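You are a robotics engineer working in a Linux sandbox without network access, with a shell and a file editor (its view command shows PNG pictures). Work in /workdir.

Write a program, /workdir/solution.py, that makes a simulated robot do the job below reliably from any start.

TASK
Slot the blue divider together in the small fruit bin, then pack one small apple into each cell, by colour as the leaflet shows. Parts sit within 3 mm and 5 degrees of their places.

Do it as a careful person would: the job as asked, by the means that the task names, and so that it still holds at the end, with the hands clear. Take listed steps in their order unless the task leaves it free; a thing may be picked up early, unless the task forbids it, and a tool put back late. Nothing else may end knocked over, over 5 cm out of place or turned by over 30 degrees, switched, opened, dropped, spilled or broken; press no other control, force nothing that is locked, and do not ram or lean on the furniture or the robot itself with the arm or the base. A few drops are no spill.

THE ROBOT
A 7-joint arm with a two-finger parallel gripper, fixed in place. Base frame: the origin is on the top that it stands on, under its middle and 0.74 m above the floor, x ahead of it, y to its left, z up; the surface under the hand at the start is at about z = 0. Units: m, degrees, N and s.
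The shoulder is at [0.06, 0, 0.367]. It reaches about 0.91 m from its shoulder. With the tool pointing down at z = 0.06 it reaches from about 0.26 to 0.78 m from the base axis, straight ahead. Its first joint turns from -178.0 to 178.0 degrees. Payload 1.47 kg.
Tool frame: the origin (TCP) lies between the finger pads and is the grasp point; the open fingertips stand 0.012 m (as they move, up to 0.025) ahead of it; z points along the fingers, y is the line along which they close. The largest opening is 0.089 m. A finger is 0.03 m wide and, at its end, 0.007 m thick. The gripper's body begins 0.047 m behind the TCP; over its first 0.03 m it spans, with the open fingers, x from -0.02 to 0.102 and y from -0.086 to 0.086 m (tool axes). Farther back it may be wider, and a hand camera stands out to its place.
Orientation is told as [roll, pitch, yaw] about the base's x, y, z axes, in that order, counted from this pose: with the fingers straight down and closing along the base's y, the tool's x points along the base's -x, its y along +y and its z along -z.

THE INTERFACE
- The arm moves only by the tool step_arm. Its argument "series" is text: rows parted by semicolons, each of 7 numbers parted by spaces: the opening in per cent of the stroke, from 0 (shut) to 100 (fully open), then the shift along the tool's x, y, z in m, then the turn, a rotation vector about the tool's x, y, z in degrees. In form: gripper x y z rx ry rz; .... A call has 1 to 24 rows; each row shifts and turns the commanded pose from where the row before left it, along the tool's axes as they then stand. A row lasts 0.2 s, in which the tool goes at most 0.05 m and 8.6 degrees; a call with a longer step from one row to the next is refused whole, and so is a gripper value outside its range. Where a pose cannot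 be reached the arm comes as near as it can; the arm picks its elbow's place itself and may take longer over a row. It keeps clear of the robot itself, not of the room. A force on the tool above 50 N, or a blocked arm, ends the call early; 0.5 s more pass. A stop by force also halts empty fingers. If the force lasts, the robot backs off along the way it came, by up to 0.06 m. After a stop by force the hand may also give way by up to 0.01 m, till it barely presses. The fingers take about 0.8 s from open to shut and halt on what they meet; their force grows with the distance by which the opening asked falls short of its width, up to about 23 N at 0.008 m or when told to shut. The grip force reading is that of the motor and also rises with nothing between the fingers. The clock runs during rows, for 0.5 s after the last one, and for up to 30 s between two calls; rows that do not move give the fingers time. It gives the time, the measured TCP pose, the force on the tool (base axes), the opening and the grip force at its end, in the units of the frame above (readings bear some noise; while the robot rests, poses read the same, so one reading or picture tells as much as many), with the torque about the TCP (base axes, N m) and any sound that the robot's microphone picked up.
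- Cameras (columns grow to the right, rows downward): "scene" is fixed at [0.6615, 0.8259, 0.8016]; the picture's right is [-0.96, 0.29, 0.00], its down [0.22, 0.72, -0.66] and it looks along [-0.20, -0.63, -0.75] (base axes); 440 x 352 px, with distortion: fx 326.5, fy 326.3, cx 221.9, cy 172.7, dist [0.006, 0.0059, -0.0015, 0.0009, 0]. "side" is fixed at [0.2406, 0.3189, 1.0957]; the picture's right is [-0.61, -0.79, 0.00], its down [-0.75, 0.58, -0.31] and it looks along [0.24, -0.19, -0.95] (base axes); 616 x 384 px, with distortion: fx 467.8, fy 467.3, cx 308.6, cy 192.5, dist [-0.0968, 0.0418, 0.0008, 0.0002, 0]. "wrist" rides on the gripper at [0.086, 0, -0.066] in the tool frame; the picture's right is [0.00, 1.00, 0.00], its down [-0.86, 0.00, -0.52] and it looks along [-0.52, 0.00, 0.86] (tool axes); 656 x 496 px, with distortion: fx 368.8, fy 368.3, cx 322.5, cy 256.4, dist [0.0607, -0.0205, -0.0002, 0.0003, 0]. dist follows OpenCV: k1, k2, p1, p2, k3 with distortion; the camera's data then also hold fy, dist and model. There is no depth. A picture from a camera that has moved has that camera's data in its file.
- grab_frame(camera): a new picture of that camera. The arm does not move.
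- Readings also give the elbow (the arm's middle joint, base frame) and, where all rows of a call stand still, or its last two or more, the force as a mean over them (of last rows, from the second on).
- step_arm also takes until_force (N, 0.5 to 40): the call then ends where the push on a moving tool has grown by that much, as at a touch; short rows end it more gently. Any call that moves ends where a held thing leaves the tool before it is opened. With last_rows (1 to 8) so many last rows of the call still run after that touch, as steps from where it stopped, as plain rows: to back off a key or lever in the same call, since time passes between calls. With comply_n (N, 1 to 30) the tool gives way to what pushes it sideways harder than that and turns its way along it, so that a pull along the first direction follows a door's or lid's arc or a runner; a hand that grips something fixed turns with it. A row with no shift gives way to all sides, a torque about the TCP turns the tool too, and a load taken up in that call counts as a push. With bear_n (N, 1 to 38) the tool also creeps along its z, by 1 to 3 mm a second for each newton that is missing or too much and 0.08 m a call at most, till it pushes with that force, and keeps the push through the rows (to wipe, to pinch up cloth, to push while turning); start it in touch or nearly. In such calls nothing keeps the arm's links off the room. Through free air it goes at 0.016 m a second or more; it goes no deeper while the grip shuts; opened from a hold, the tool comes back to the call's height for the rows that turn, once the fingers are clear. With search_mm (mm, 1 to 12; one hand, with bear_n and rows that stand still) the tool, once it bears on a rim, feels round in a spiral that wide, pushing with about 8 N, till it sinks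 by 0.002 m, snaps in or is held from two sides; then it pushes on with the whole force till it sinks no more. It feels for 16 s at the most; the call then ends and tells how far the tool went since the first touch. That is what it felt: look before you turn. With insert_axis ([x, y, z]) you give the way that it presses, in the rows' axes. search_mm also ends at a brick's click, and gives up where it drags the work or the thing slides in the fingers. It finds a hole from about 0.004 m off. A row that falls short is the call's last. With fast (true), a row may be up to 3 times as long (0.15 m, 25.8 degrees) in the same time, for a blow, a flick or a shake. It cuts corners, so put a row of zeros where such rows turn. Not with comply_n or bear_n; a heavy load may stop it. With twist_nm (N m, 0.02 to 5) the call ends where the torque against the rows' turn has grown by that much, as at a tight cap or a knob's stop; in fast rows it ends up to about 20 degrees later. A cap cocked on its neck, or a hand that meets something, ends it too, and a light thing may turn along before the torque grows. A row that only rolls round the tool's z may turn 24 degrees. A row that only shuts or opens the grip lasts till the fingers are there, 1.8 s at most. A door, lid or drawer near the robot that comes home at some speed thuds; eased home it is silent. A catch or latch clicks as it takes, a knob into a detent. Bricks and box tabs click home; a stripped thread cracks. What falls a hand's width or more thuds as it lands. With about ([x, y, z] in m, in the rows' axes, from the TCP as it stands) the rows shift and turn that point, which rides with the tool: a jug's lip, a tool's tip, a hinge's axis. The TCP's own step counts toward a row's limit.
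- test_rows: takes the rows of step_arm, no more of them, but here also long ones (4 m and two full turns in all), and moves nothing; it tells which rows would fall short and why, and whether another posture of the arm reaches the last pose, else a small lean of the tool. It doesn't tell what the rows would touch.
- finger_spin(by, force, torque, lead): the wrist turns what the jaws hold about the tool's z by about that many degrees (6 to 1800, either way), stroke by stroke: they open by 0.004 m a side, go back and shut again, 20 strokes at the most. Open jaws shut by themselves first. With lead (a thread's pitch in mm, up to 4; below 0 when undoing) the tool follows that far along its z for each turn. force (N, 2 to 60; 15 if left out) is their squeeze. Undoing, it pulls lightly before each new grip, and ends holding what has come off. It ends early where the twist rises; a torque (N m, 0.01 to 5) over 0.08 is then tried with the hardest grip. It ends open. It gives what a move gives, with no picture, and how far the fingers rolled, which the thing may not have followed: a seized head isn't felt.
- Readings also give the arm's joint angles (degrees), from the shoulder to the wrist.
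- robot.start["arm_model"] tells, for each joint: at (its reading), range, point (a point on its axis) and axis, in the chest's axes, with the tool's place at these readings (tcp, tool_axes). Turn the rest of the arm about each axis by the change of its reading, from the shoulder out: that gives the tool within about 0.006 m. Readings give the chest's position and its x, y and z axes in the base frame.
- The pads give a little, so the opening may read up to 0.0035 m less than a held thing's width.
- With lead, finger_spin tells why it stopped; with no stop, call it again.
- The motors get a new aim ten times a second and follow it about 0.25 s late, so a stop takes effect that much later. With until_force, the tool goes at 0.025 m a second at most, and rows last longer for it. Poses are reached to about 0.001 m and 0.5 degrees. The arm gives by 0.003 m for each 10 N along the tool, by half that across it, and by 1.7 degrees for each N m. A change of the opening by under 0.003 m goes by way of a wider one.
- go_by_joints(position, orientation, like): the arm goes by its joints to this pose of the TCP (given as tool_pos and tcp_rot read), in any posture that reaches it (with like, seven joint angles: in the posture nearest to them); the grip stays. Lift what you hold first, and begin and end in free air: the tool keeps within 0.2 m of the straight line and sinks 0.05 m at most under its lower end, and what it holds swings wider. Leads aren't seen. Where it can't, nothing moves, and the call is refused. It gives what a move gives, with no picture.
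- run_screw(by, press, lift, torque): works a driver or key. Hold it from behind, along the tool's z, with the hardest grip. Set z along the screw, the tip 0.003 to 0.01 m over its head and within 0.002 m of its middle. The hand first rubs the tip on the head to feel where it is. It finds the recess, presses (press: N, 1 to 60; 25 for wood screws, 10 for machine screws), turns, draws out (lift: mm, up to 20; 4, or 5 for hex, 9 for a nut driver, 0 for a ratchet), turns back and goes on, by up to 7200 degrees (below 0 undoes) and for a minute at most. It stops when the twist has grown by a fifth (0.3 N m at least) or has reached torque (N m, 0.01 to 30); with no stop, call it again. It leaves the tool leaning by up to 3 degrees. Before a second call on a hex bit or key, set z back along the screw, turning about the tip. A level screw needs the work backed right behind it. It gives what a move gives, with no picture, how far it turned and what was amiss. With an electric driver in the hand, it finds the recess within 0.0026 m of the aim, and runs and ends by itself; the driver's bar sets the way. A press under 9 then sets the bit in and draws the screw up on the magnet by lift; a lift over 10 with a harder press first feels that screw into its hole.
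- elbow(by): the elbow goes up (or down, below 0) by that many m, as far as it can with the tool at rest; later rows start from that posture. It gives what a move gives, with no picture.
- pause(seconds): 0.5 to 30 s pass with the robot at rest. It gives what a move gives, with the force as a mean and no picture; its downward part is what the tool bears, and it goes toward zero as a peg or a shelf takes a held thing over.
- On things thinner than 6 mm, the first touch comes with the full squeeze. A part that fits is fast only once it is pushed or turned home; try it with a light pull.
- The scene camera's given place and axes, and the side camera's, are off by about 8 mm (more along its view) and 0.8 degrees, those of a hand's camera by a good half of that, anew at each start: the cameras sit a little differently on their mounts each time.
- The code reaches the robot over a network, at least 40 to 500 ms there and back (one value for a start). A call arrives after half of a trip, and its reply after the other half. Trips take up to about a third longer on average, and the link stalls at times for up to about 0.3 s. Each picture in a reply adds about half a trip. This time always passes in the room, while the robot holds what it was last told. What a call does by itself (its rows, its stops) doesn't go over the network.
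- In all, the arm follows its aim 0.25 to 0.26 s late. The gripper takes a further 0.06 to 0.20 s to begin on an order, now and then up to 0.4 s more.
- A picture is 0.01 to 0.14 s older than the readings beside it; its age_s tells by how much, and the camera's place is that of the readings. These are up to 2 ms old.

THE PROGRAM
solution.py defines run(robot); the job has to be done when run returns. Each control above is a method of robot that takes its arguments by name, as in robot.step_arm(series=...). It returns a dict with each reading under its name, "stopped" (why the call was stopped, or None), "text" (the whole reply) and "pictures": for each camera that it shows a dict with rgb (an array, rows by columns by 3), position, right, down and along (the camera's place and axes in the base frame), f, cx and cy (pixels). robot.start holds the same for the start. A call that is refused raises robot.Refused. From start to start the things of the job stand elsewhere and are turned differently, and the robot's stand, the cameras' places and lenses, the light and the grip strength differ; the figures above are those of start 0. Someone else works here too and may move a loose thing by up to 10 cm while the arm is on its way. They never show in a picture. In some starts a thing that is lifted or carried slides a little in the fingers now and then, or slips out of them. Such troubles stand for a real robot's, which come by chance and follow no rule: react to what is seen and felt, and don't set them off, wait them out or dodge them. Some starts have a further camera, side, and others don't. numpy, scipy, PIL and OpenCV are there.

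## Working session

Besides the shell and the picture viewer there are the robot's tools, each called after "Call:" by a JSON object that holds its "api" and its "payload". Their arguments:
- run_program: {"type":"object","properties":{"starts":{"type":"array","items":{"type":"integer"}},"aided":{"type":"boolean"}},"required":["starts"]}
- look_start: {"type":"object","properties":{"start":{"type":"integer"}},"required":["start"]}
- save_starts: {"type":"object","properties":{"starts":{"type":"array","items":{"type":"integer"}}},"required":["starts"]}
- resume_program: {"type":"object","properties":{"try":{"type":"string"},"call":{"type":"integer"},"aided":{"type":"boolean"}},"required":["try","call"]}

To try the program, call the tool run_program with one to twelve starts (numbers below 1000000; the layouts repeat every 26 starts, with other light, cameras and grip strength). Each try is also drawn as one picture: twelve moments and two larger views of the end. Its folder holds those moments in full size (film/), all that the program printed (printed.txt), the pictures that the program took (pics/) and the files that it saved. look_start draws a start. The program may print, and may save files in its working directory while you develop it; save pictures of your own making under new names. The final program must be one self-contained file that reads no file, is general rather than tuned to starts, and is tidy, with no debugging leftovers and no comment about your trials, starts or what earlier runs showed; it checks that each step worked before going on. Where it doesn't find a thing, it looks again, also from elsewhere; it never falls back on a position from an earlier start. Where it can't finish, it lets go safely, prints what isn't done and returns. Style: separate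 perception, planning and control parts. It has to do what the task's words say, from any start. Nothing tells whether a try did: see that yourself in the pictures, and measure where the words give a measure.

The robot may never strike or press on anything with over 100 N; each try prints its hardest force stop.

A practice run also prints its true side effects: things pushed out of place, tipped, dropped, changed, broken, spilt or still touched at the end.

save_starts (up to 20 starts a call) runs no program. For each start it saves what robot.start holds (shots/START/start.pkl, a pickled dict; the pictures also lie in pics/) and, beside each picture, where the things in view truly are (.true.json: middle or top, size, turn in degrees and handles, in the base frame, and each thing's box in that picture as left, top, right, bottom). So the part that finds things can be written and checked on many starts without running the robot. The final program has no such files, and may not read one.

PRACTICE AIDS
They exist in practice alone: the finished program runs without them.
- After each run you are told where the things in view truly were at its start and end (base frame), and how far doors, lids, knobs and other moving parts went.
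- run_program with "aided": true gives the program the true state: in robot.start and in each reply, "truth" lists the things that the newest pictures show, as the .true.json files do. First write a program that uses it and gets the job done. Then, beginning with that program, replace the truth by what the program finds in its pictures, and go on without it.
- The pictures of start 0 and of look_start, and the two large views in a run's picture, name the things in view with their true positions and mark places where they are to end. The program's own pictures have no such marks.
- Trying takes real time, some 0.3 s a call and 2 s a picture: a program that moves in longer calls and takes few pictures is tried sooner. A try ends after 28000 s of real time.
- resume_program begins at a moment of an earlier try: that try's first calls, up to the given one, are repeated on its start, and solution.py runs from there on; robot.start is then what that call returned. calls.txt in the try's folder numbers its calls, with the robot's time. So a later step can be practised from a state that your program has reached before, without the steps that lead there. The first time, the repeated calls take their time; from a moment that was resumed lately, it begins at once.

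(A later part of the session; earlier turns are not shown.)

```bash
cd /workdir && ls && wc -l src/* && ls runs | tail -20 && cat dig.sh && cat dev/rackdrop.py
```

```text
__pycache__
dev
dig.sh
ed.py
final_v1.py
lg.sh
lib.py
mk.sh
mkdrop.sh
mkfinal.py
mkres.sh
mkresa.sh
mont.py
pics
runs
shots
show.py
slides.py
solution.py
src
src_bak_021
src_bak_027
start0
truth.py
   215 src/00_head.py
   681 src/10_see.py
   586 src/20_plan.py
   117 src/30_move.py
   697 src/40_job.py
    63 src/90_dev.py
  2359 total
040_start156080
040_start156133
040_start156187
040_start156240
040_start156293
040_start156348
040_start156403
040_start156458
040_start156513
040_start156568
040_start156623
041_start156403
041_start156568
042_start156403
043_start182013
043_start182029
043_start182062
043_start182097
043_start182106
043_start182137
#!/bin/bash
for d in runs/$1*; do echo "== $d"; grep -E "SETBACK|STOP|TEXT|NOT THERE|Traceback|Error|SLID|LOST|!!" $d/log.txt | cut -c1-${2:-190}; done

# ---- dev harness: lay the long strips between the rack's posts on purpose, to practise the recovery ----
_pick = Job.pick_up
_seen = []


def _pick_up(self, thing, grasp, points, least, most):
    _pick(self, thing, grasp, points, least, most)
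    n = len(self.scout.filled_slots)
    if thing == "strip" and most < 0.02 and n in DROPS and n not in _seen:
        _seen.append(n)
        strip = grasp.pose @ grasp.in_hand
        across = unit(strip.R[:, 1] * [1, 1, 0]); across *= -np.sign(across[:2] @ (strip.p[:2] - SHOULDER))
        if n == 0 and _rng.random() < 0.5: across = -across
        top = grasp.pose.shifted(0.019 * UP + 0.008 * across + grasp.bend * 0)
        self.arm.move(top.shifted(0.03 * UP), 0.01); self.arm.settle(top)
        self.arm.grip(0.02)
        self.arm.move(top.shifted(0.022 * UP + 0.018 * across), 0.004)
        self.arm.move(top.shifted(0.08 * UP + 0.018 * across), 0.01)
        self.arm.grip(0)
        note("!! DROP")
        raise Setback("the arm stopped: dropped on purpose")


def _fit_stray(outlines, kind, _f=fit_stray_strip):
    s = _f(outlines, kind)
    if s:
        t = min((t for t in _state["all"][:60] if kind in t["name"]), key=lambda t: np.linalg.norm(t["centre"] - s.pose.p))
        note("  !! stray truth", t["centre"], t["yaw"], t["tilt"], "err", 1000 * s.pose.local(t["centre"]), "roll", round(roll_of(s.pose)))
    return s


fit_stray_strip = _fit_stray
Job.pick_up = _pick_up
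Job.pack_apples = lambda *a: None
_rng = np.random.default_rng()
```

```bash
cd /workdir && cat src/00_head.py src/40_job.py
```

```text
"""Slot the divider together in the fruit bin and pack the apples as the leaflet shows.

The parts of this file: shapes of the things, perception, planning, control, the job.
Units are metres, degrees and newtons; places are in the base frame unless told otherwise.
"""
import contextlib
import functools
import itertools
from collections import Counter, namedtuple

import cv2
import numpy as np
from scipy.ndimage import map_coordinates
from scipy.optimize import least_squares, minimize
from scipy.spatial.transform import Rotation

# ======================================================================================
# Shapes of the things
# ======================================================================================

# The bin's frame: origin under its middle, x along its long sides.
BIN_OUTER = np.array([0.1438, 0.1288])    # half sizes of the rim
BIN_INNER = np.array([0.1322, 0.1172])
BIN_RIM = 0.055
BIN_FLOOR = 0.005
GROOVES = np.array([0.044, 0.039])        # their distances from the middle
CELL_PITCH = np.array([0.0884, 0.0784])

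# A strip's frame: origin in its middle, x along it, z up.
STRIP_LENGTH = {"long": 0.262, "short": 0.232}
STRIP_HEIGHT = 0.040
STRIP_THICKNESS = 0.003
STRIP_CHAMFER = (0.003, 0.005)
NOTCHES = {"long": (0.044, 1), "short": (0.039, -1)}     # from the middle; in the top or bottom edge
RACK_FLOOR = 0.010
RACK_POSTS, RACK_POST_HEIGHT = (0.07, 0.09), 0.016       # they hold a strip this far from its middle

APPLE_RADIUS = 0.027
APPLE_MIDDLE = 0.0255                     # height of an apple's middle over what it rests on
APPLE_BULGE = 0.0045                      # it is widest this far above its middle
TRAY_FLOOR = 0.004
APPLE_COLOURS = ("red", "yellow", "green")

# The leaflet's frame: origin in the middle of its foot, x to the reader's right, y away from
# the reader. Places on its sheet are (to the right, up the sheet).
LEAFLET_WIDTH, LEAFLET_SHEET, LEAFLET_DEPTH, LEAFLET_LEAN = 0.420, 0.308, 0.199, 30.7
SKETCHES = [(x, 0.196) for x in (-0.1505, -0.05, 0.05, 0.1505)] + [(-0.1505, 0.065), (0.05, 0.077)]
SKETCH_SIDES = np.array([[0.032, -0.0112], [0.0135, 0.025]])     # half sides of a sketched bin
CLOSE_UP, CLOSE_UP_HALF = np.array([-0.05, 0.0645]), np.array([0.049, 0.049])
PLAN, PLAN_HALF = np.array([0.151, 0.071]), np.array([0.045, 0.040])   # the picture "from above"
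STEP_ICONS = ((0.187, 0.2635), (-0.115, 0.132), (-0.0145, 0.132))      # the apple steps' parts

# Boxes, given by their lowest and highest corners.
PLATE = ((-0.140, -0.126, 0.068), (0.140, 0.217, 0.102))      # the arm stands on it
POLE = ((-0.130, 0.120, 0.0), (-0.035, 0.215, 1.2))
COLUMN = ((-0.010, -0.075, 0.0), (0.130, 0.075, 0.44))

LOW_THINGS = 0.060                        # all but the leaflet and the robot end below this

SIDES = np.array([-1, 1])
UP = np.array([0.0, 0.0, 1.0])
TOOL_DOWN = np.diag([-1.0, 1.0, -1.0])


class Setback(Exception):
    """A step did not work out; it may be tried again after a new look."""


class OutOfReach(Setback):
    """No pose or route was found that the arm reaches and that keeps it clear of things."""


class Unfinished(Exception):
    """A step that the job depends on could not be done."""


class Pose(namedtuple("Pose", "p R")):
    """A frame: its origin, and its axes as columns."""

    def apply(self, points):
        return np.asarray(points, float) @ self.R.T + self.p

    def local(self, points):
        return (np.asarray(points, float) - self.p) @ self.R

    def __matmul__(self, other):
        return Pose(self.apply(other.p), self.R @ other.R)

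    def inverse(self):
        return Pose(-self.p @ self.R, self.R.T)

    def shifted(self, by):
        return Pose(self.p + by, self.R)

    def at_height(self, z):
        return self.shifted((z - self.p[2]) * UP)

    @property
    def heading(self):
        return bearing(self.R[:, 0])


def turn_by(vector):
    return cv2.Rodrigues(np.radians(np.asarray(vector, float)))[0]


def turn(axis, degrees):
    return turn_by(degrees * np.eye(3)["xyz".index(axis)])


def turn_between(a, b):
    """The rotation vector, in a's axes, that takes the axes a to b."""
    return Rotation.from_matrix(a.T @ b).as_rotvec(degrees=True)


def upright(x, y, z, heading):
    return Pose(np.array([x, y, z], float), turn("z", heading))


def rolled(degrees, about=0.0):
    """A turn about the line along x at the height given."""
    return Pose(about * UP, turn("x", degrees)) @ upright(0, 0, -about, 0)


def roll_of(pose):
    """By how much the frame is turned about its x from having its y level."""
    return np.degrees(np.arctan2(pose.R[2, 1], pose.R[2, 2]))


def unit(v):
    return v / np.linalg.norm(v, axis=-1, keepdims=True)


def bearing(v):
    return np.degrees(np.arctan2(v[1], v[0]))


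def wrap(degrees):
    return (degrees + 180.0) % 360.0 - 180.0


def level_distance(a, b):
    return float(np.linalg.norm((a - b)[:2]))


def turned_like(pose, other):
    """The pose, or the same turned half round, whichever heads more like the other."""
    return pose @ upright(0, 0, 0, 180 * (abs(wrap(pose.heading - other.heading)) > 90))


def grid(*axes):
    return np.array(list(itertools.product(*axes)), float)


def box_distance(points, box):
    low, high = np.array(box)
    over = np.maximum(low - points, points - high)
    return np.linalg.norm(np.maximum(over, 0), axis=-1) + np.minimum(over.max(-1), 0)


def bin_corners():
    rim = grid(BIN_OUTER[0] * SIDES, BIN_OUTER[1] * SIDES, [BIN_RIM])
    return np.vstack([rim, rim * [0.98, 0.98, 0.0]])


def strip_corners(kind):
    x, z, (dx, dz) = STRIP_LENGTH[kind] / 2, STRIP_HEIGHT / 2, STRIP_CHAMFER
    faces = [-STRIP_THICKNESS / 2, STRIP_THICKNESS / 2]
    return np.vstack([grid([-x, x], faces, [dz - z, z - dz]), grid([dx - x, x - dx], faces, [-z, z])])


def strip_face(kind):
    """Points all over a strip."""
    return grid(STRIP_LENGTH[kind] * np.linspace(-0.5, 0.5, 45), [0], STRIP_HEIGHT * np.linspace(-0.5, 0.5, 5))


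def bin_surface():
    """Points all over the bin's floor, the inner and outer faces of its walls and the ribs of its grooves."""
    along, heights = np.linspace(-1, 1, 45), np.linspace(BIN_FLOOR, BIN_RIM, 6)
    floor = grid(along * BIN_INNER[0], along * BIN_INNER[1], [BIN_FLOOR])
    square = np.vstack([grid(along, SIDES, heights), grid(SIDES, along, heights)])
    ribs = [slot.pose.apply(grid((STRIP_LENGTH[slot.kind] / 2 - 0.007) * SIDES, 0.005 * SIDES, [-0.02, 0, 0.02]))
            for slot in SLOTS]
    return np.vstack([floor, square * [*BIN_INNER, 1], square * [*BIN_OUTER, 1], *ribs])


def rack_slot():
    """Points on the rack's floor and posts round a strip that stands in it, in the strip's frame."""
    floor = grid(np.linspace(-0.095, 0.095, 33), np.linspace(-0.024, 0.024, 9), [0])
    along = np.outer(SIDES, np.linspace(*RACK_POSTS, 3)).ravel()
    posts = grid(along, np.linspace(-0.01, 0.01, 5), [RACK_POST_HEIGHT / 2, RACK_POST_HEIGHT])
    return np.vstack([floor, posts]) - STRIP_HEIGHT / 2 * UP


def on_sheet(places):
    """Places on the leaflet's sheet as points in the leaflet's frame."""
    lean = np.radians(LEAFLET_LEAN)
    return np.asarray(places, float) @ np.array([[1, 0, 0], [0, np.sin(lean), np.cos(lean)]])


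Slot = namedtuple("Slot", "kind pose")    # where a strip belongs, in the bin's frame
SLOTS = ([Slot("long", upright(0, y, BIN_FLOOR + STRIP_HEIGHT / 2, 0)) for y in GROOVES[1] * SIDES]
         + [Slot("short", upright(x, 0, BIN_FLOOR + STRIP_HEIGHT / 2, 90)) for x in GROOVES[0] * SIDES])
CELLS = list(itertools.product((-1, 0, 1), repeat=2))


def cell_middle(cell):
    """Where the middle of a cell's apple belongs, in the bin's frame."""
    return np.append(CELL_PITCH * cell, BIN_FLOOR + APPLE_MIDDLE)


def cell_at(point):
    return min(CELLS, key=lambda cell: level_distance(cell_middle(cell), point))


# ======================================================================================
# The job
# ======================================================================================

TRIES = 5
CENTRED = 0.0015              # how far from its cell's middle an apple may be left
NUDGE = 0.004                 # up to this far it is only shifted, not taken anew

# What the hand holds: its pose in the tool, points of its shape, the least opening that it leaves
# and how it was taken.
Load = namedtuple("Load", "in_hand points least_width grasp")


class Scout:
    """Finds the things with the cameras, and keeps track of where they are."""

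    def __init__(self, robot, arm, planner):
        self.arm, self.planner = arm, planner
        self.first_pictures = {name: picture for name, picture in robot.start["pictures"].items() if name != "wrist"}
        self.mounts = {}
        self.load = None
        self.bin = self.bin_view = self.strip_left_at = None
        self.racked, self.rack_slots, self.filled_slots = [], [], []
        self.sightings = []

    # ---- looking ---------------------------------------------------------------------

    def travel(self, goal):
        """Moves the tool to the goal through free air. An arm that gets in its own way is set upright first."""
        opening = round(self.arm.width, 3) if self.load else self.arm.opening
        for _ in range(2):
            poses = self.planner.route(self.arm.aim, goal, opening, self.load and self.load.points)
            if self.arm.send(poses + poses[-1:]):
                return
            if "blocked" not in self.arm.stopped:
                break
            note("!! BLOCKED", self.arm.joints, to_polar(self.arm.pose))
            self.get_ready()
        raise Setback("the arm stopped: %s" % self.arm.stopped)

    def get_ready(self):
        """Takes the arm up into the open air, with its elbow upright."""
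        ready = ready_pose(self.arm.pose)
        self.arm.send(self.arm.path((self.arm.pose.at_height(ready.p[2]), 0.04)))
        self.arm.take_posture(ready, self.planner.posture(ready))

    def look(self, camera="wrist"):
        return View(self.arm.picture(camera), self.mounts.get(camera))

    def look_at(self, target, distance, near=None, **wishes):
        if self.load:
            wishes.update(opening=self.arm.width, load=self.load.points)
        else:
            self.arm.opening = OPEN
        goal = self.planner.view_pose(target, distance, near or self.arm.aim, **wishes)
        self.travel(goal)
        if not self.load:
            self.straighten_elbow(goal)
        return self.look()

    def straighten_elbow(self, here):
        """Swings the elbow upright if it has strayed: here, or in the open air if there is no room here."""
        posture = self.planner.posture(here)
        note("  joints", self.arm.joints - posture)
        if np.abs(posture - self.arm.joints).max() > 20 and self.planner.can_swing(self.arm.joints, posture):
            self.arm.take_posture(here, posture)
        if np.abs(posture - self.arm.joints).max() > 60:
            note("!! POSTURE")
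            self.travel(ready_pose(here))
            self.get_ready()
            self.travel(here)
            note("  joints after", self.arm.joints - posture)

    def wide_views(self, last_place):
        """Ever more views in which to search for a thing."""
        if last_place is None:
            yield from (View(picture, self.mounts.get(name)) for name, picture in self.first_pictures.items())
        else:
            with contextlib.suppress(Setback):
                yield self.look_at(last_place, 0.45)
        yield from (self.look(name) for name in self.first_pictures)
        for radius, slant, azimuths in ((0.40, 0, (0, 45, 90, -45, -90)), (0.70, 0.7, (-75, -45, -15, 15, 45, 75))):
            for around in azimuths:
                place = from_polar([around, radius, 0, 0, 0, 0]).p
                with contextlib.suppress(Setback):
                    yield self.look_at(place, 0.48, facing=unit(UP - slant * turn("z", around)[:, 0]))

    def locate(self, what, places, spot, measure):
        """What measure finds at one of the places, or else at one that spot sees in a wide view."""
        wide = (place for view in self.wide_views(places[0] if places else None) for place in spot(view)
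                if in_work_area(getattr(place, "p", place)))
        for place in itertools.chain(places, wide):
            try:
                found = measure(place)
            except Setback:
                continue
            if found is not None:
                return found
        raise Unfinished("%s was not found" % what)

    # ---- the first round ---------------------------------------------------------------

    def survey(self):
        """Finds the bin, reads the leaflet and calibrates the cameras."""
        self.get_ready()
        self.bin = self.locate("the bin", [], self.bin_places, self.rough_bin)
        self.align_fixed_cameras()
        leaflet_view, (plan, order) = self.locate("the leaflet", [], self.leaflet_places, self.study_leaflet)
        self.bin, self.mounts["wrist"] = self.locate("the bin", [self.bin.p], self.bin_places, self.calibrate)
        self.align_fixed_cameras()
        leaflet_view.set_mount(self.mounts["wrist"])
        self.planner.leaflet = spot_leaflet(leaflet_view, self.planner.leaflet.p, 0.025) or self.planner.leaflet
        self.planner.leaflet_margin = 0.002
        self.bin = turned_like(self.bin, self.planner.leaflet)
        note("bin", self.bin.p, self.bin.heading, self.mounts["wrist"], "leaflet", self.planner.leaflet.apply([0, 0.1025, 0]), "".join(c[0] for c in plan.values()), order)
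        return plan, order

    def align_fixed_cameras(self):
        for name, picture in self.first_pictures.items():
            self.mounts[name] = align_on_bin(View(picture), self.bin)

    def bin_places(self, view):
        pose = spot_bin(view)
        return [] if pose is None else [pose.p]

    def rough_bin(self, place):
        return spot_bin(self.look_at(place + BIN_RIM * UP, 0.38))

    def calibrate(self, place):
        """The bin's pose and the hand camera's mount, from views round, beside and close over it."""
        side = np.sign(to_polar(self.arm.aim)[3]) or 1.0
        views, rough = [], None
        for wrist, distance, aside in ((90, 0.36, 0), (90, 0.33, 0.12), (90, 0.33, -0.12), (90, 0.2, 0),
                                       (-90, 0.2, 0), (-90, 0.33, 0.12), (-90, 0.33, -0.12)):
            near = from_polar([azimuth(place), 0.4, 0.3, side * wrist, 0, 0])
            views.append(self.look_at(place + BIN_RIM * UP + aside * near.R[:, 1], distance, near,
                                      turn_cost=0.1, lean_cost=0.3 if distance < 0.25 else 0.03))
            rough = rough or spot_bin(views[0])
            if rough is None:
                return None
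            place = rough.p
        return calibrate_on_bin(views, rough)

    def leaflet_places(self, view):
        pose = spot_leaflet(view, self.bin.p, 0.5)
        return [] if pose is None else [pose]

    def study_leaflet(self, rough):
< truncated lines 364-623 >
...htly on a thing's top and draws them along."""
        goal = self.planner.dragging(spot, shift)
        self.arm.opening = 0
        self.scout.travel(goal.at_height(TRAVEL_HEIGHT))
        self.arm.settle(goal.shifted(0.05 * UP))
        if self.arm.feel(2.5, (goal.shifted(0.008 * UP), 0.005), (goal.shifted(-0.012 * UP), 0.001)):
            note("!! DRAG", self.arm.error_from(goal) * [1e3, 1e3, 1e3, 1, 1, 1], shift)
            self.arm.send(self.arm.path((self.arm.aim.shifted(shift), 0.002)), bear_n=3)
        self.lift_clear()

    # ---- the divider -------------------------------------------------------------------

    def build_divider(self):
        self.scout.inspect_bin()
        for slot in SLOTS:
            if not any(self.attempt(self.fill_slot, slot) for _ in range(2 * TRIES)):
                raise Unfinished("a %s strip could not be set into its grooves" % slot.kind)
            self.scout.filled_slots.append(slot)
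            self.scout.strip_left_at = None

    def fill_slot(self, slot):
        """Takes the next step towards a strip in the slot; true once one stands all the way down in it."""
        if self.scout.strip_left_at is not None:
            self.scout.inspect_bin()
            if slot_is_filled(self.scout.bin_view, self.scout.bin, slot) and self.press_home(slot):
                return True
        strip = self.scout.find_strip(slot.kind)
        try:
            if not strip.stray:
                self.take_racked_strip(strip, slot)
            elif not self.take_stray_strip(strip, slot):
                self.lay_strip_on_corner(strip, slot)
                return False
            self.insert_strip(slot)
        finally:
            self.scout.strip_left_at = self.arm.pose.p * [1, 1, 0] + BIN_RIM / 2 * UP
        self.scout.inspect_bin()
        return slot_is_filled(self.scout.bin_view, self.scout.bin, slot) and self.press_home(slot)

    def take_racked_strip(self, strip, slot):
        grasp = self.planner.strip_grasp(strip, self.scout.bin @ slot.pose)
        self.approach(grasp)
        if not strip_is_there(self.scout.look(), strip) and self.planner.times_tried(grasp.pose) < 2:
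            raise Setback("the strip is no longer in its place")
        self.pinch_strip(strip, grasp)
        self.scout.forget_strip(strip)

    def take_stray_strip(self, strip, slot):
        """Takes it by its top edge if the fingers can get at that; false if they cannot."""
        try:
            grasp = self.planner.scoop_grasp(strip, self.scout.bin @ slot.pose, self.scout.clutter())
        except OutOfReach:
            return False
        self.approach(grasp)
        self.scout.look()  # DEV
        self.pinch_strip(strip, grasp)
        self.renew_grip(strip.kind)
        return True

    def renew_grip(self, kind):
        """Stands the held strip on the bin's rim and grips it anew, level and at the full depth."""
        in_hand = self.scout.load.in_hand
        goal = self.carry_to(lambda: self.planner.strip_placing(
            in_hand, kind, *[chord.shifted(STRIP_HEIGHT / 2 * UP) for chord in corner_chords(self.scout.bin)]))
        self.arm.settle(goal.shifted(0.04 * UP))
        self.arm.feel(3, (goal.shifted(0.02 * UP), 0.005), (goal.shifted(-0.006 * UP), 0.0015))
        note("on rim", self.arm.error_from(goal) * [1e3, 1e3, 1e3, 1, 1, 1])
        self.arm.grip(0.008)
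        self.arm.settle(goal)
        self.arm.grip(0)
        self.arm.rise(0.06)

    def pinch_strip(self, strip, grasp):
        if self.arm.feel(4 if strip.stray else 6, (grasp.pose, 0.005)):
            raise Setback("the fingers met something beside the strip")
        self.pick_up("strip", grasp, strip_corners(strip.kind), 0.001, 0.011)

    def lay_strip_on_corner(self, strip, slot):
        """Lifts a fallen strip by its long edges and lays it where a finger can get under it.

        One that leaves the fingers no room is only dragged into the open.
        """
        try:
            grasp = self.planner.edge_grasp(strip, self.scout.clutter())
        except OutOfReach:
            self.drag(strip.pose.p + STRIP_THICKNESS * UP, self.planner.freeing_shift(strip, self.scout.clutter()))
            return
        self.approach(grasp)
        if self.arm.feel(3, (grasp.pose.shifted(-0.012 * grasp.pose.R[:, 2]), 0.005), (grasp.pose, 0.001)):
            note("touched", self.arm.error_from(grasp.pose) * [1e3, 1e3, 1e3, 1, 1, 1])
            if self.arm.error_from(grasp.pose)[2] < -0.010:
                raise Setback("the fingers met something beside the strip")
            self.arm.rise(0.001)
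        self.scout.look()  # DEV
        self.pick_up("strip", grasp, strip_corners(strip.kind), 0.001, STRIP_HEIGHT + 0.004)
        goal = self.carry_to(lambda: self.planner.corner_placing(
            strip, self.scout.load.in_hand, self.scout.bin, self.scout.bin @ slot.pose, self.scout.clutter()))
        self.arm.settle(goal.shifted(0.03 * UP))
        self.arm.feel(2.5, (goal.shifted(0.008 * UP), 0.004), (goal.shifted(-0.01 * UP), 0.001))
        note("laid", self.arm.error_from(goal) * [1e3, 1e3, 1e3, 1, 1, 1], self.arm.width)
        self.release(STRIP_HEIGHT + 0.01)

    def insert_strip(self, slot):
        in_hand = self.scout.load.in_hand
        for _ in range(3):
            goal = self.carry_to(lambda: self.planner.strip_placing(in_hand, slot.kind, self.scout.bin @ slot.pose))
            try:
                goal = self.thread_strip(goal, slot)
                break
            except Setback:
                note("THREADING", __import__("sys").exc_info()[1])
                if not self.holding():
                    raise
                self.arm.move(goal.shifted(0.11 * UP), 0.005)
                self.scout.inspect_bin()
        else:
            raise Setback("the strip did not enter its grooves")
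        self.arm.feel(6, (goal.shifted(0.006 * UP), 0.004), (goal.shifted(-0.003 * UP), 0.002))
        note("inserted", self.arm.error_from(goal) * [1e3, 1e3, 1e3, 1, 1, 1])
        self.scout.look()  # DEV
        self.release(0.018)

    def thread_strip(self, goal, slot):
        """Feels the strip's ends past the rim and into their grooves; gives the goal as corrected."""
        home, height, step = self.scout.bin @ slot.pose, 0.064, 0.004
        self.arm.settle(goal.shifted(0.072 * UP))
        self.arm.probe(self.arm.aim, 8)
        free = self.arm.wrench
        for _ in range(24):
            if self.arm.probe(goal.shifted(height * UP), 8):
                raise Setback("the strip stands on something")
            push, torque = (self.arm.wrench - free) @ home.R
            torque = torque + np.cross(home.local(goal.p), push)
            relief = strip_relief(push, torque, slot.kind, height > 0.042)
            note("  thread", round(height * 1000), push.round(1), torque.round(2), (self.arm.error_from(goal) * [1e3, 1e3, 1e3, 1, 1, 1]).round(1), relief and "RELIEF %s %.2f" % (relief.p * 1000, relief.heading))
            if relief is None:
                height -= step
                if height < 0.03:
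                    return goal
            else:
                self.arm.probe(goal.shifted((height + step) * UP), 8)
                goal = home @ relief @ home.inverse() @ goal
                self.arm.probe(goal.shifted((height + step) * UP), 8)
        raise Setback("the strip's ends find no way in")

    def press_home(self, slot):
        """Presses the strip down with the shut fingers; true if it then stands on the bin's floor."""
        self.arm.opening = 0
        for places, allowed in (([0.0], 0.0015), ([-0.085, 0.085, 0.0], 0.003)):
            for along in places:
                goal = self.planner.pressing(self.scout.bin @ slot.pose @ upright(along, 0, STRIP_HEIGHT / 2, 0))
                self.scout.travel(goal.shifted(0.04 * UP))
                self.arm.feel(8, (goal.shifted(0.006 * UP), 0.005), (goal.shifted(-0.004 * UP), 0.0015))
                height = self.arm.pose.p[2] - goal.p[2]
                note("pressed", along, round(height * 1000, 1))
                self.arm.move(goal.shifted(0.05 * UP))
            if height < allowed:
                return True
        return False

    # ---- the apples --------------------------------------------------------------------

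    def pack_apples(self, plan, order):
        cells, moves = sorted(CELLS, key=lambda cell: order.index(plan[cell])), Counter()
        if not any(self.attempt(self.pack_next_apple, plan, cells, moves) for _ in range(2 * TRIES * len(CELLS))):
            raise Unfinished("the apples could not all be packed")
        if len(self.centred) < len(CELLS):
            raise Unfinished("an apple does not stay in the middle of its cell")

    def pack_next_apple(self, plan, cells, moves):
        """Looks into the bin and packs or rights one apple; true if there is nothing left to do."""
        packed = self.review_cells()
        off_middle = [cell for cell in packed if cell not in self.centred and moves[cell, cell] < TRIES]
        move = next_apple_move(plan, cells, packed, off_middle)
        if move is None:
            return True
        source, cell = move
        moves[move] += 1
        if moves[move] > TRIES:
            raise Unfinished("a %s apple could not be set into its cell" % plan[cell])
        self.centred.pop(source, None)
        hold, middle = self.last_holds.pop(source, None), self.scout.bin.apply(cell_middle(cell))
        if hold and max(level_distance(place, middle) for place in (hold.pose.p, packed[source].middle)) < NUDGE:
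            self.nudge_apple(packed[source], hold, middle)
            return False
        if source is None:
            self.take_loose_apple(plan[cell], cell)
        else:
            self.take_packed_apple(packed[source], source, cell)
        self.set_apple_down(cell)
        return False

    def review_cells(self):
        """The apples in the bin by their cells; those not known to be centred are measured from close by."""
        self.scout.inspect_bin()
        packed = self.scout.packed_apples()
        note("packed", " ".join("%s%s%s" % (a.colour[0], c, np.round(1000 * (self.scout.bin.local(a.middle) - cell_middle(c))[:2], 1)) for c, a in packed.items()))
        places = {cell: self.scout.bin.local(apple.middle) for cell, apple in packed.items()}
        self.centred = {cell: place for cell, place in self.centred.items()
                        if cell in places and level_distance(place, places[cell]) < CENTRED}
        for cell in [cell for cell in packed if cell not in self.centred]:
            packed[cell] = self.scout.packed_apple(packed[cell]) or packed[cell]
            note("close", cell, 1000 * (self.scout.bin.local(packed[cell].middle) - cell_middle(cell)), "apple-truth", _truth_offset(packed[cell].middle))
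            if level_distance(self.scout.bin.local(packed[cell].middle), cell_middle(cell)) < CENTRED:
                self.centred[cell] = places[cell]
        return packed

    def take_loose_apple(self, colour, cell):
        apple = None
        for _ in range(3):
            before, (apple, others) = apple, self.scout.find_apple(colour)
            grasp = self.planner.apple_grasp(apple, others, self.scout.fixtures(), self.scout.bin, cell)
            note("apple", colour, apple.middle)
            self.approach(grasp)
            found_twice = before is not None and level_distance(before.middle, apple.middle) < 0.002
            if found_twice or apple_is_there(self.scout.look(), apple):
                break
            note("APPLE NOT THERE")
            self.arm.move(grasp.high)
        else:
            raise Setback("the apple does not stay in its place")
        self.grasp_apple(grasp)
        self.scout.forget_apple_at(apple.middle)

    def take_packed_apple(self, apple, source, cell):
        """Takes an apple that is in the bin. One that leaves the fingers no room is rolled from the walls."""
        try:
            if is_perched(apple):
                grasp = self.planner.apple_grasp(apple, [], self.scout.fixtures(), self.scout.bin, cell)
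            else:
                grasp = self.planner.cell_grasp(apple, self.scout.bin, source, cell)
            self.approach(grasp)
            self.grasp_apple(grasp)
        except Setback:
            inward = (self.scout.bin.apply(cell_middle(source)) - apple.middle) * [1, 1, 0]
            if self.scout.load is None and not is_perched(apple) and np.linalg.norm(inward) > 0.005:
                self.lift_clear()
                self.drag(apple.middle - inward / 2 + 0.03 * UP, 2 * inward)
            raise

    def grasp_apple(self, grasp):
        if self.arm.feel(5, (grasp.pose, 0.005)) and self.arm.pose.p[2] - grasp.pose.p[2] > 0.005:
            raise Setback("the fingers met something beside the apple")
        self.pick_up("apple", grasp, grid(*[[-0.02, 0.02]] * 2, [-0.02, APPLE_RADIUS]), 0.04, 0.063)

    def nudge_apple(self, apple, hold, middle):
        """Grips the apple just as it was let go and shifts it, which undoes whatever made it miss the middle."""
        grasp = hold._replace(in_hand=hold.pose.inverse() @ upright(*apple.middle, 0))
        note("nudge")
        self.approach(grasp)
        self.grasp_apple(grasp)
        self.lower_apple(upright(*middle, 0) @ self.scout.load.in_hand.inverse(), hold.opening)

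    def set_apple_down(self, cell):
        in_hand = self.scout.load.in_hand
        self.carry_to(lambda: self.planner.apple_placing(in_hand, self.scout.bin, cell)[0])
        goal, widest = self.planner.apple_placing(in_hand, self.scout.bin, cell)
        play = np.clip(widest - 0.002 - self.arm.width, 0.003, 0.008)
        opening = self.arm.width + play
        note("set down", cell, self.arm.width, "widest", widest, "wrist", wrist_turn(goal))
        let_go_at = self.lower_apple(goal, opening)
        if play > 0.006:
            self.last_holds[cell] = Grasp(let_go_at.at_height(goal.p[2]), in_hand, opening)

    def lower_apple(self, goal, opening):
        """Feels the held apple down to the floor and lets it go; gives the tool's pose at that moment."""
        self.arm.settle(goal.shifted(0.056 * UP))
        self.arm.feel(2.5, (goal.shifted(0.006 * UP), 0.005), (goal.shifted(-0.008 * UP), 0.001))
        if self.arm.pose.p[2] - goal.p[2] > 0.010:
            raise Setback("the apple met something above the cell's floor")
        self.arm.settle(goal.at_height(self.arm.pose.p[2] + 0.0003))
        note("settled", self.arm.error_from(goal) * [1e3, 1e3, 1e3, 1, 1, 1])
        let_go_at = self.arm.pose
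        self.release(opening)
        return let_go_at


def run(robot):
    job = Job(robot)
    try:
        job.do()
    except Exception as reason:
        note(__import__("traceback").format_exc())
        print("Stopped, because %s. Not done: %s." % (reason, ", ".join(job.left)))
        with contextlib.suppress(Setback, robot.Refused):
            job.let_go()
    else:
        print("The divider is in and the apples are packed.")
```

```bash
cd /workdir && sed -n 125,420p src/40_job.py
```

```text
    def rough_bin(self, place):
        return spot_bin(self.look_at(place + BIN_RIM * UP, 0.38))

    def calibrate(self, place):
        """The bin's pose and the hand camera's mount, from views round, beside and close over it."""
        side = np.sign(to_polar(self.arm.aim)[3]) or 1.0
        views, rough = [], None
        for wrist, distance, aside in ((90, 0.36, 0), (90, 0.33, 0.12), (90, 0.33, -0.12), (90, 0.2, 0),
                                       (-90, 0.2, 0), (-90, 0.33, 0.12), (-90, 0.33, -0.12)):
            near = from_polar([azimuth(place), 0.4, 0.3, side * wrist, 0, 0])
            views.append(self.look_at(place + BIN_RIM * UP + aside * near.R[:, 1], distance, near,
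                                      turn_cost=0.1, lean_cost=0.3 if distance < 0.25 else 0.03))
            rough = rough or spot_bin(views[0])
            if rough is None:
                return None
            place = rough.p
        return calibrate_on_bin(views, rough)

    def leaflet_places(self, view):
        pose = spot_leaflet(view, self.bin.p, 0.5)
        return [] if pose is None else [pose]

    def study_leaflet(self, rough):
        """A view of the leaflet from the front and what it says; the planner learns its place."""
        self.planner.leaflet, self.planner.leaflet_margin = rough, 0.04
        view = self.look_at(rough.apply(on_sheet([0.03, 0.14])), 0.38, facing=rough.R @ np.cross(*on_sheet(np.eye(2))))
        self.planner.leaflet, self.planner.leaflet_margin = spot_leaflet(view, rough.p, 0.15), 0.015
        reading = self.planner.leaflet and read_leaflet(view, self.planner.leaflet)
        return reading and (view, reading)

    # ---- the things, as they are now -----------------------------------------------------

    def inspect_bin(self):
        def measure(place):
            view = self.look_at(place * [1, 1, 0] + BIN_RIM * UP, 0.31)
            pose = fit_bin(view, self.bin)
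            if pose is None:
                rough = spot_bin(view)
                pose = rough and fit_bin(view, turned_like(rough, self.bin).at_height(self.bin.p[2]))
            return pose and (pose, view)

        before = self.bin  # DEV
        self.bin, self.bin_view = self.locate("the bin", [self.bin.p], self.bin_places, measure)
        note("bin moved", before.local(self.bin.p) * 1000, round(self.bin.heading - before.heading, 2))

    def packed_apples(self):
        """The apples in the bin by their cells: from the last look at it, and closer ones where in doubt."""
        packed = self.apples_by_cell(self.bin_view)
        for cell in CELLS:
            if cell not in packed and not cell_is_empty(self.bin_view, self.bin, cell):
                note("closer look at", cell)
                packed = {**self.apples_by_cell(self.look_at(self.bin.apply(cell_middle(cell)), 0.22)), **packed}
        return packed

    def apples_by_cell(self, view):
        apples = find_apples(view, self.bin.p[2] + BIN_FLOOR + APPLE_MIDDLE)
        apples.sort(key=lambda apple: len(apple.outline))
        return {cell_at(self.bin.local(apple.middle)): apple for apple in apples if self.in_bin(apple.middle)}

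    def packed_apple(self, apple):
        """A packed apple, measured from right above."""
        view = self.look_at(apple.middle, 0.2)
        return measure_apple(view, apple.colour, apple.middle, finely=True) if bin_is_there(view, self.bin) else None

    def in_bin(self, points):
        return (np.abs(self.bin.local(points)[..., :2]) < BIN_OUTER).all(-1)

    def on_leaflet(self, view, point):
        return behind_leaflet(view, self.planner.leaflet, point)

    def strips_in_place(self):
        return self.racked + [Strip(slot.kind, self.bin @ slot.pose) for slot in self.filled_slots]

    def fixtures(self):
        """Points on the bin, on the rack and on the strips that are in place."""
        strips = [strip.pose.apply(strip_face(strip.kind)) for strip in self.strips_in_place()]
        rack = [slot.apply(rack_slot()) for slot in self.rack_slots]
        return np.vstack([self.bin.apply(bin_surface()), *rack, *strips])

    def clutter(self):
        """Points on the fixtures and on the apples."""
        ball = APPLE_RADIUS * grid([-0.7, 0, 0.7], [-0.7, 0, 0.7], [0, 1.2])
        return np.vstack([self.fixtures(), *[apple.middle + ball for apple in self.sightings]])

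    def racked_strips(self, view):
        """The strips that the view shows standing in the rack; they are remembered for later."""
        strips = find_standing_strips(view, self.bin.p[2] + RACK_FLOOR)
        strips = [strip for strip in strips if not self.in_bin(strip.pose.p)]
        self.racked = [strip for strip in self.racked if not strip_is_gone(view, strip)]
        for strip in strips:
            self.forget_strip(strip)
            offsets = np.abs([strip.pose.local(slot.p) for slot in self.rack_slots] or np.zeros((0, 3)))
            if (offsets[:, 0] > 0.015).any():
                self.rack_slots = []
            if not self.rack_slots or offsets[:, 1].min() > 0.015:
                self.rack_slots.append(upright(*strip.pose.p, strip.pose.heading))
        self.racked += strips
        note("strips", [(s.kind, s.pose.p, round(float(s.pose.heading), 1), round(roll_of(s.pose))) for s in strips])
        return strips

    def forget_strip(self, strip):
        self.racked = [other for other in self.racked if abs(strip.pose.local(other.pose.p)[1]) > 0.025]

    def stray_strip(self, kind, view, place):
        """The strip of the kind that has fallen near the place, if the view shows one; else None."""
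        def outline(view, place, reach):
            def keep(point):
                return level_distance(point, place) < reach and not self.on_leaflet(view, point)

            return stray_outline(view, self.strips_in_place(), self.bin, keep)

        first = outline(view, place, 0.25)
        if first is None:
            return None
        rough = stray_place(first)
        views = [self.look_at(rough.p, 0.34, facing=unit(UP + slant * rough.R[:, 1])) for slant in (0, -0.4, 0.4)]
        for seen in [view] + views:
            self.loose_apples(seen)
            self.racked_strips(seen)
        outlines = list(filter(None, [outline(seen, rough.p, 0.15) for seen in views]))
        return fit_stray_strip(outlines, kind) if len(outlines) > 1 else None

    def find_strip(self, kind):
        """The next strip of the kind: one that fell or was laid down, or else the nearest in the rack."""
        def spot(view):
            def keep(points):
                near = (np.linalg.norm(points - self.bin.p, axis=1) < 0.6) & in_work_area(points)
                return near & ~self.in_bin(points) & [not self.on_leaflet(view, point) for point in points]

            place = spot_colour(view, "blue", RACK_FLOOR + STRIP_HEIGHT / 2, keep)
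            return [] if place is None else [place]

        def measure(place):
            for distance in (0.37, 0.44):
                view = self.look_at(place, distance)
                wanted = [strip for strip in self.racked_strips(view) if strip.kind == kind]
                if self.strip_left_at is not None or (not wanted and distance > 0.4):
                    stray = self.stray_strip(kind, view, place)
                    if stray:
                        return stray
                if wanted:
                    return min(wanted, key=lambda strip: np.linalg.norm(strip.pose.p[:2] - SHOULDER))
                place = ([spotted for spotted in spot(view) if level_distance(spotted, place) < 0.25] + [place])[0]
            return None

        places = [] if self.strip_left_at is None else [self.strip_left_at]
        if self.rack_slots:
            in_rack = [strip.pose for strip in self.racked] or self.rack_slots
            places += [np.mean([pose.p for pose in in_rack], axis=0), self.bin.p]
        return self.locate("a %s strip" % kind, places, spot, measure)

    def loose_apples(self, view):
        """The apples outside the bin in the view; they are remembered for later."""
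        apples = [apple for apple in find_apples(view, self.bin.p[2] + TRAY_FLOOR + APPLE_MIDDLE)
                  if not self.in_bin(apple.middle) and not self.on_leaflet(view, apple.middle)]
        for apple in apples:
            self.forget_apple_at(apple.middle)
        self.sightings += apples
        return apples

    def forget_apple_at(self, place):
        self.sightings = [apple for apple in self.sightings if level_distance(apple.middle, place) > 0.04]

    def find_apple(self, colour):
        """An apple of the colour outside the bin, measured from right above, and its neighbours."""
        def nearest_first(apples):
            places = [apple.middle for apple in apples if apple.colour == colour]
            return sorted(places, key=lambda place: level_distance(place, self.bin.p))

        def measure(place):
            for _ in range(3):
                self.forget_apple_at(place)
                seen = self.loose_apples(self.look_at(place, 0.2))
                wanted = [apple for apple in seen if apple.colour == colour]
                if not wanted:
                    return None
                apple = min(wanted, key=lambda apple: level_distance(apple.middle, place))
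                if level_distance(apple.middle, place) < 0.025:
                    return apple, [other for other in self.sightings if other is not apple]
                place = apple.middle
            return None

        return self.locate("a %s apple" % colour, nearest_first(self.sightings),
                           lambda view: nearest_first(self.loose_apples(view)), measure)


class Job:
    """The steps of the job, each checked before the next."""

    def __init__(self, robot):
        self.arm = Arm(robot)
        self.planner = Planner(robot.start)
        self.scout = Scout(robot, self.arm, self.planner)
        self.centred = {}         # by cell: where its apple lay when it was found to be in the middle
        self.last_holds = {}      # by cell: how its apple was held when it was let go
        self.left = ["reading the leaflet", "the divider", "packing the apples"]

    def do(self):
        plan, order = self.scout.survey()
        self.left.pop(0)
        self.build_divider()
        self.left.pop(0)
        self.pack_apples(plan, order)
        self.left.pop(0)

    def attempt(self, step, *arguments):
        """Runs a step and gives its result; after a setback that is None, with the hand empty and clear."""
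        try:
            return step(*arguments)
        except Setback as setback:
            note("SETBACK", setback)
            print("Looking again, because %s." % setback)
            self.let_go()
            return None

    # ---- holding things ----------------------------------------------------------------

    def approach(self, grasp):
        self.planner.tried.append(grasp.pose)
        self.arm.opening = grasp.opening
        self.scout.travel(grasp.high)
        self.arm.settle(grasp.near)

    def pick_up(self, thing, grasp, points, least_width, most_width):
        """Shuts the fingers and, if what they hold is as wide as it should be, lifts it."""
        self.arm.grip(0)
        if not least_width < self.arm.width < most_width:
            note("width", self.arm.width)
            self.arm.grip(grasp.opening)
            raise Setback("the fingers missed the %s" % thing)
        in_hand = grasp.in_hand.shifted(-grasp.pose.local(self.arm.pose.p) * [1, 0, 1])
        self.scout.load = Load(in_hand, in_hand.apply(points), least_width, grasp)
        note("gripped", thing, self.arm.width, in_hand.p * 1000, "polar", to_polar(grasp.pose))
        self.scout.look()  # DEV
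        legs = zip(map(self.arm.aim.shifted, grasp.lift), (0.005, 0.005, 0.02))
        self.arm.follow(self.arm.path(*legs))
        self.scout.look()  # DEV

    def holding(self):
        return self.scout.load is not None and self.arm.width > self.scout.load.least_width

    def release(self, opening):
        self.arm.grip(opening)
        self.scout.load = None
        self.arm.follow(self.arm.path((self.arm.aim.shifted(0.04 * UP), 0.008), (self.arm.aim.shifted(0.1 * UP), 0.02)))

    def lift_clear(self):
        self.arm.send(self.arm.path((self.arm.pose.at_height(max(self.arm.pose.p[2], TRAVEL_HEIGHT)), 0.01)))

    def let_go(self):
        """Puts what is held back where it came from, or else down where it is, and lifts the hand clear."""
        self.lift_clear()
        if self.holding():
            grasp = self.scout.load.grasp
            with contextlib.suppress(Setback):
                self.scout.travel(grasp.pose.shifted(grasp.lift[-1]))
            origin = self.arm.aim.at_height(grasp.pose.p[2])
            with contextlib.suppress(Setback):
                self.arm.feel(4, (origin.shifted(0.02 * UP), 0.005), (origin.shifted(-0.005 * UP), 0.0015))
            self.arm.grip(self.arm.width + 0.01)
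            self.lift_clear()
        self.scout.load = None

    def carry_to(self, placing):
        """Carries the load to over its place in the bin; gives the tool's pose for setting it there."""
        for _ in range(3):
            goal = placing()
            self.scout.travel(goal.shifted(0.11 * UP))
            if not self.holding():
                raise Setback("it slipped out of the fingers")
            if bin_is_there(self.scout.look(), self.scout.bin):
                return goal
            note("BIN NOT THERE")
            before = self.scout.bin
            self.scout.inspect_bin()
            if level_distance(before.p, self.scout.bin.p) < 0.002:
                break
        goal = placing()
        self.scout.travel(goal.shifted(0.11 * UP))
        return goal

    def drag(self, spot, shift):
        """Presses the shut fingertips lightly on a thing's top and draws them along."""
        goal = self.planner.dragging(spot, shift)
        self.arm.opening = 0
        self.scout.travel(goal.at_height(TRAVEL_HEIGHT))
        self.arm.settle(goal.shifted(0.05 * UP))
        if self.arm.feel(2.5, (goal.shifted(0.008 * UP), 0.005), (goal.shifted(-0.012 * UP), 0.001)):
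            note("!! DRAG", self.arm.error_from(goal) * [1e3, 1e3, 1e3, 1, 1, 1], shift)
            self.arm.send(self.arm.path((self.arm.aim.shifted(shift), 0.002)), bear_n=3)
        self.lift_clear()

    # ---- the divider -------------------------------------------------------------------

    def build_divider(self):
```

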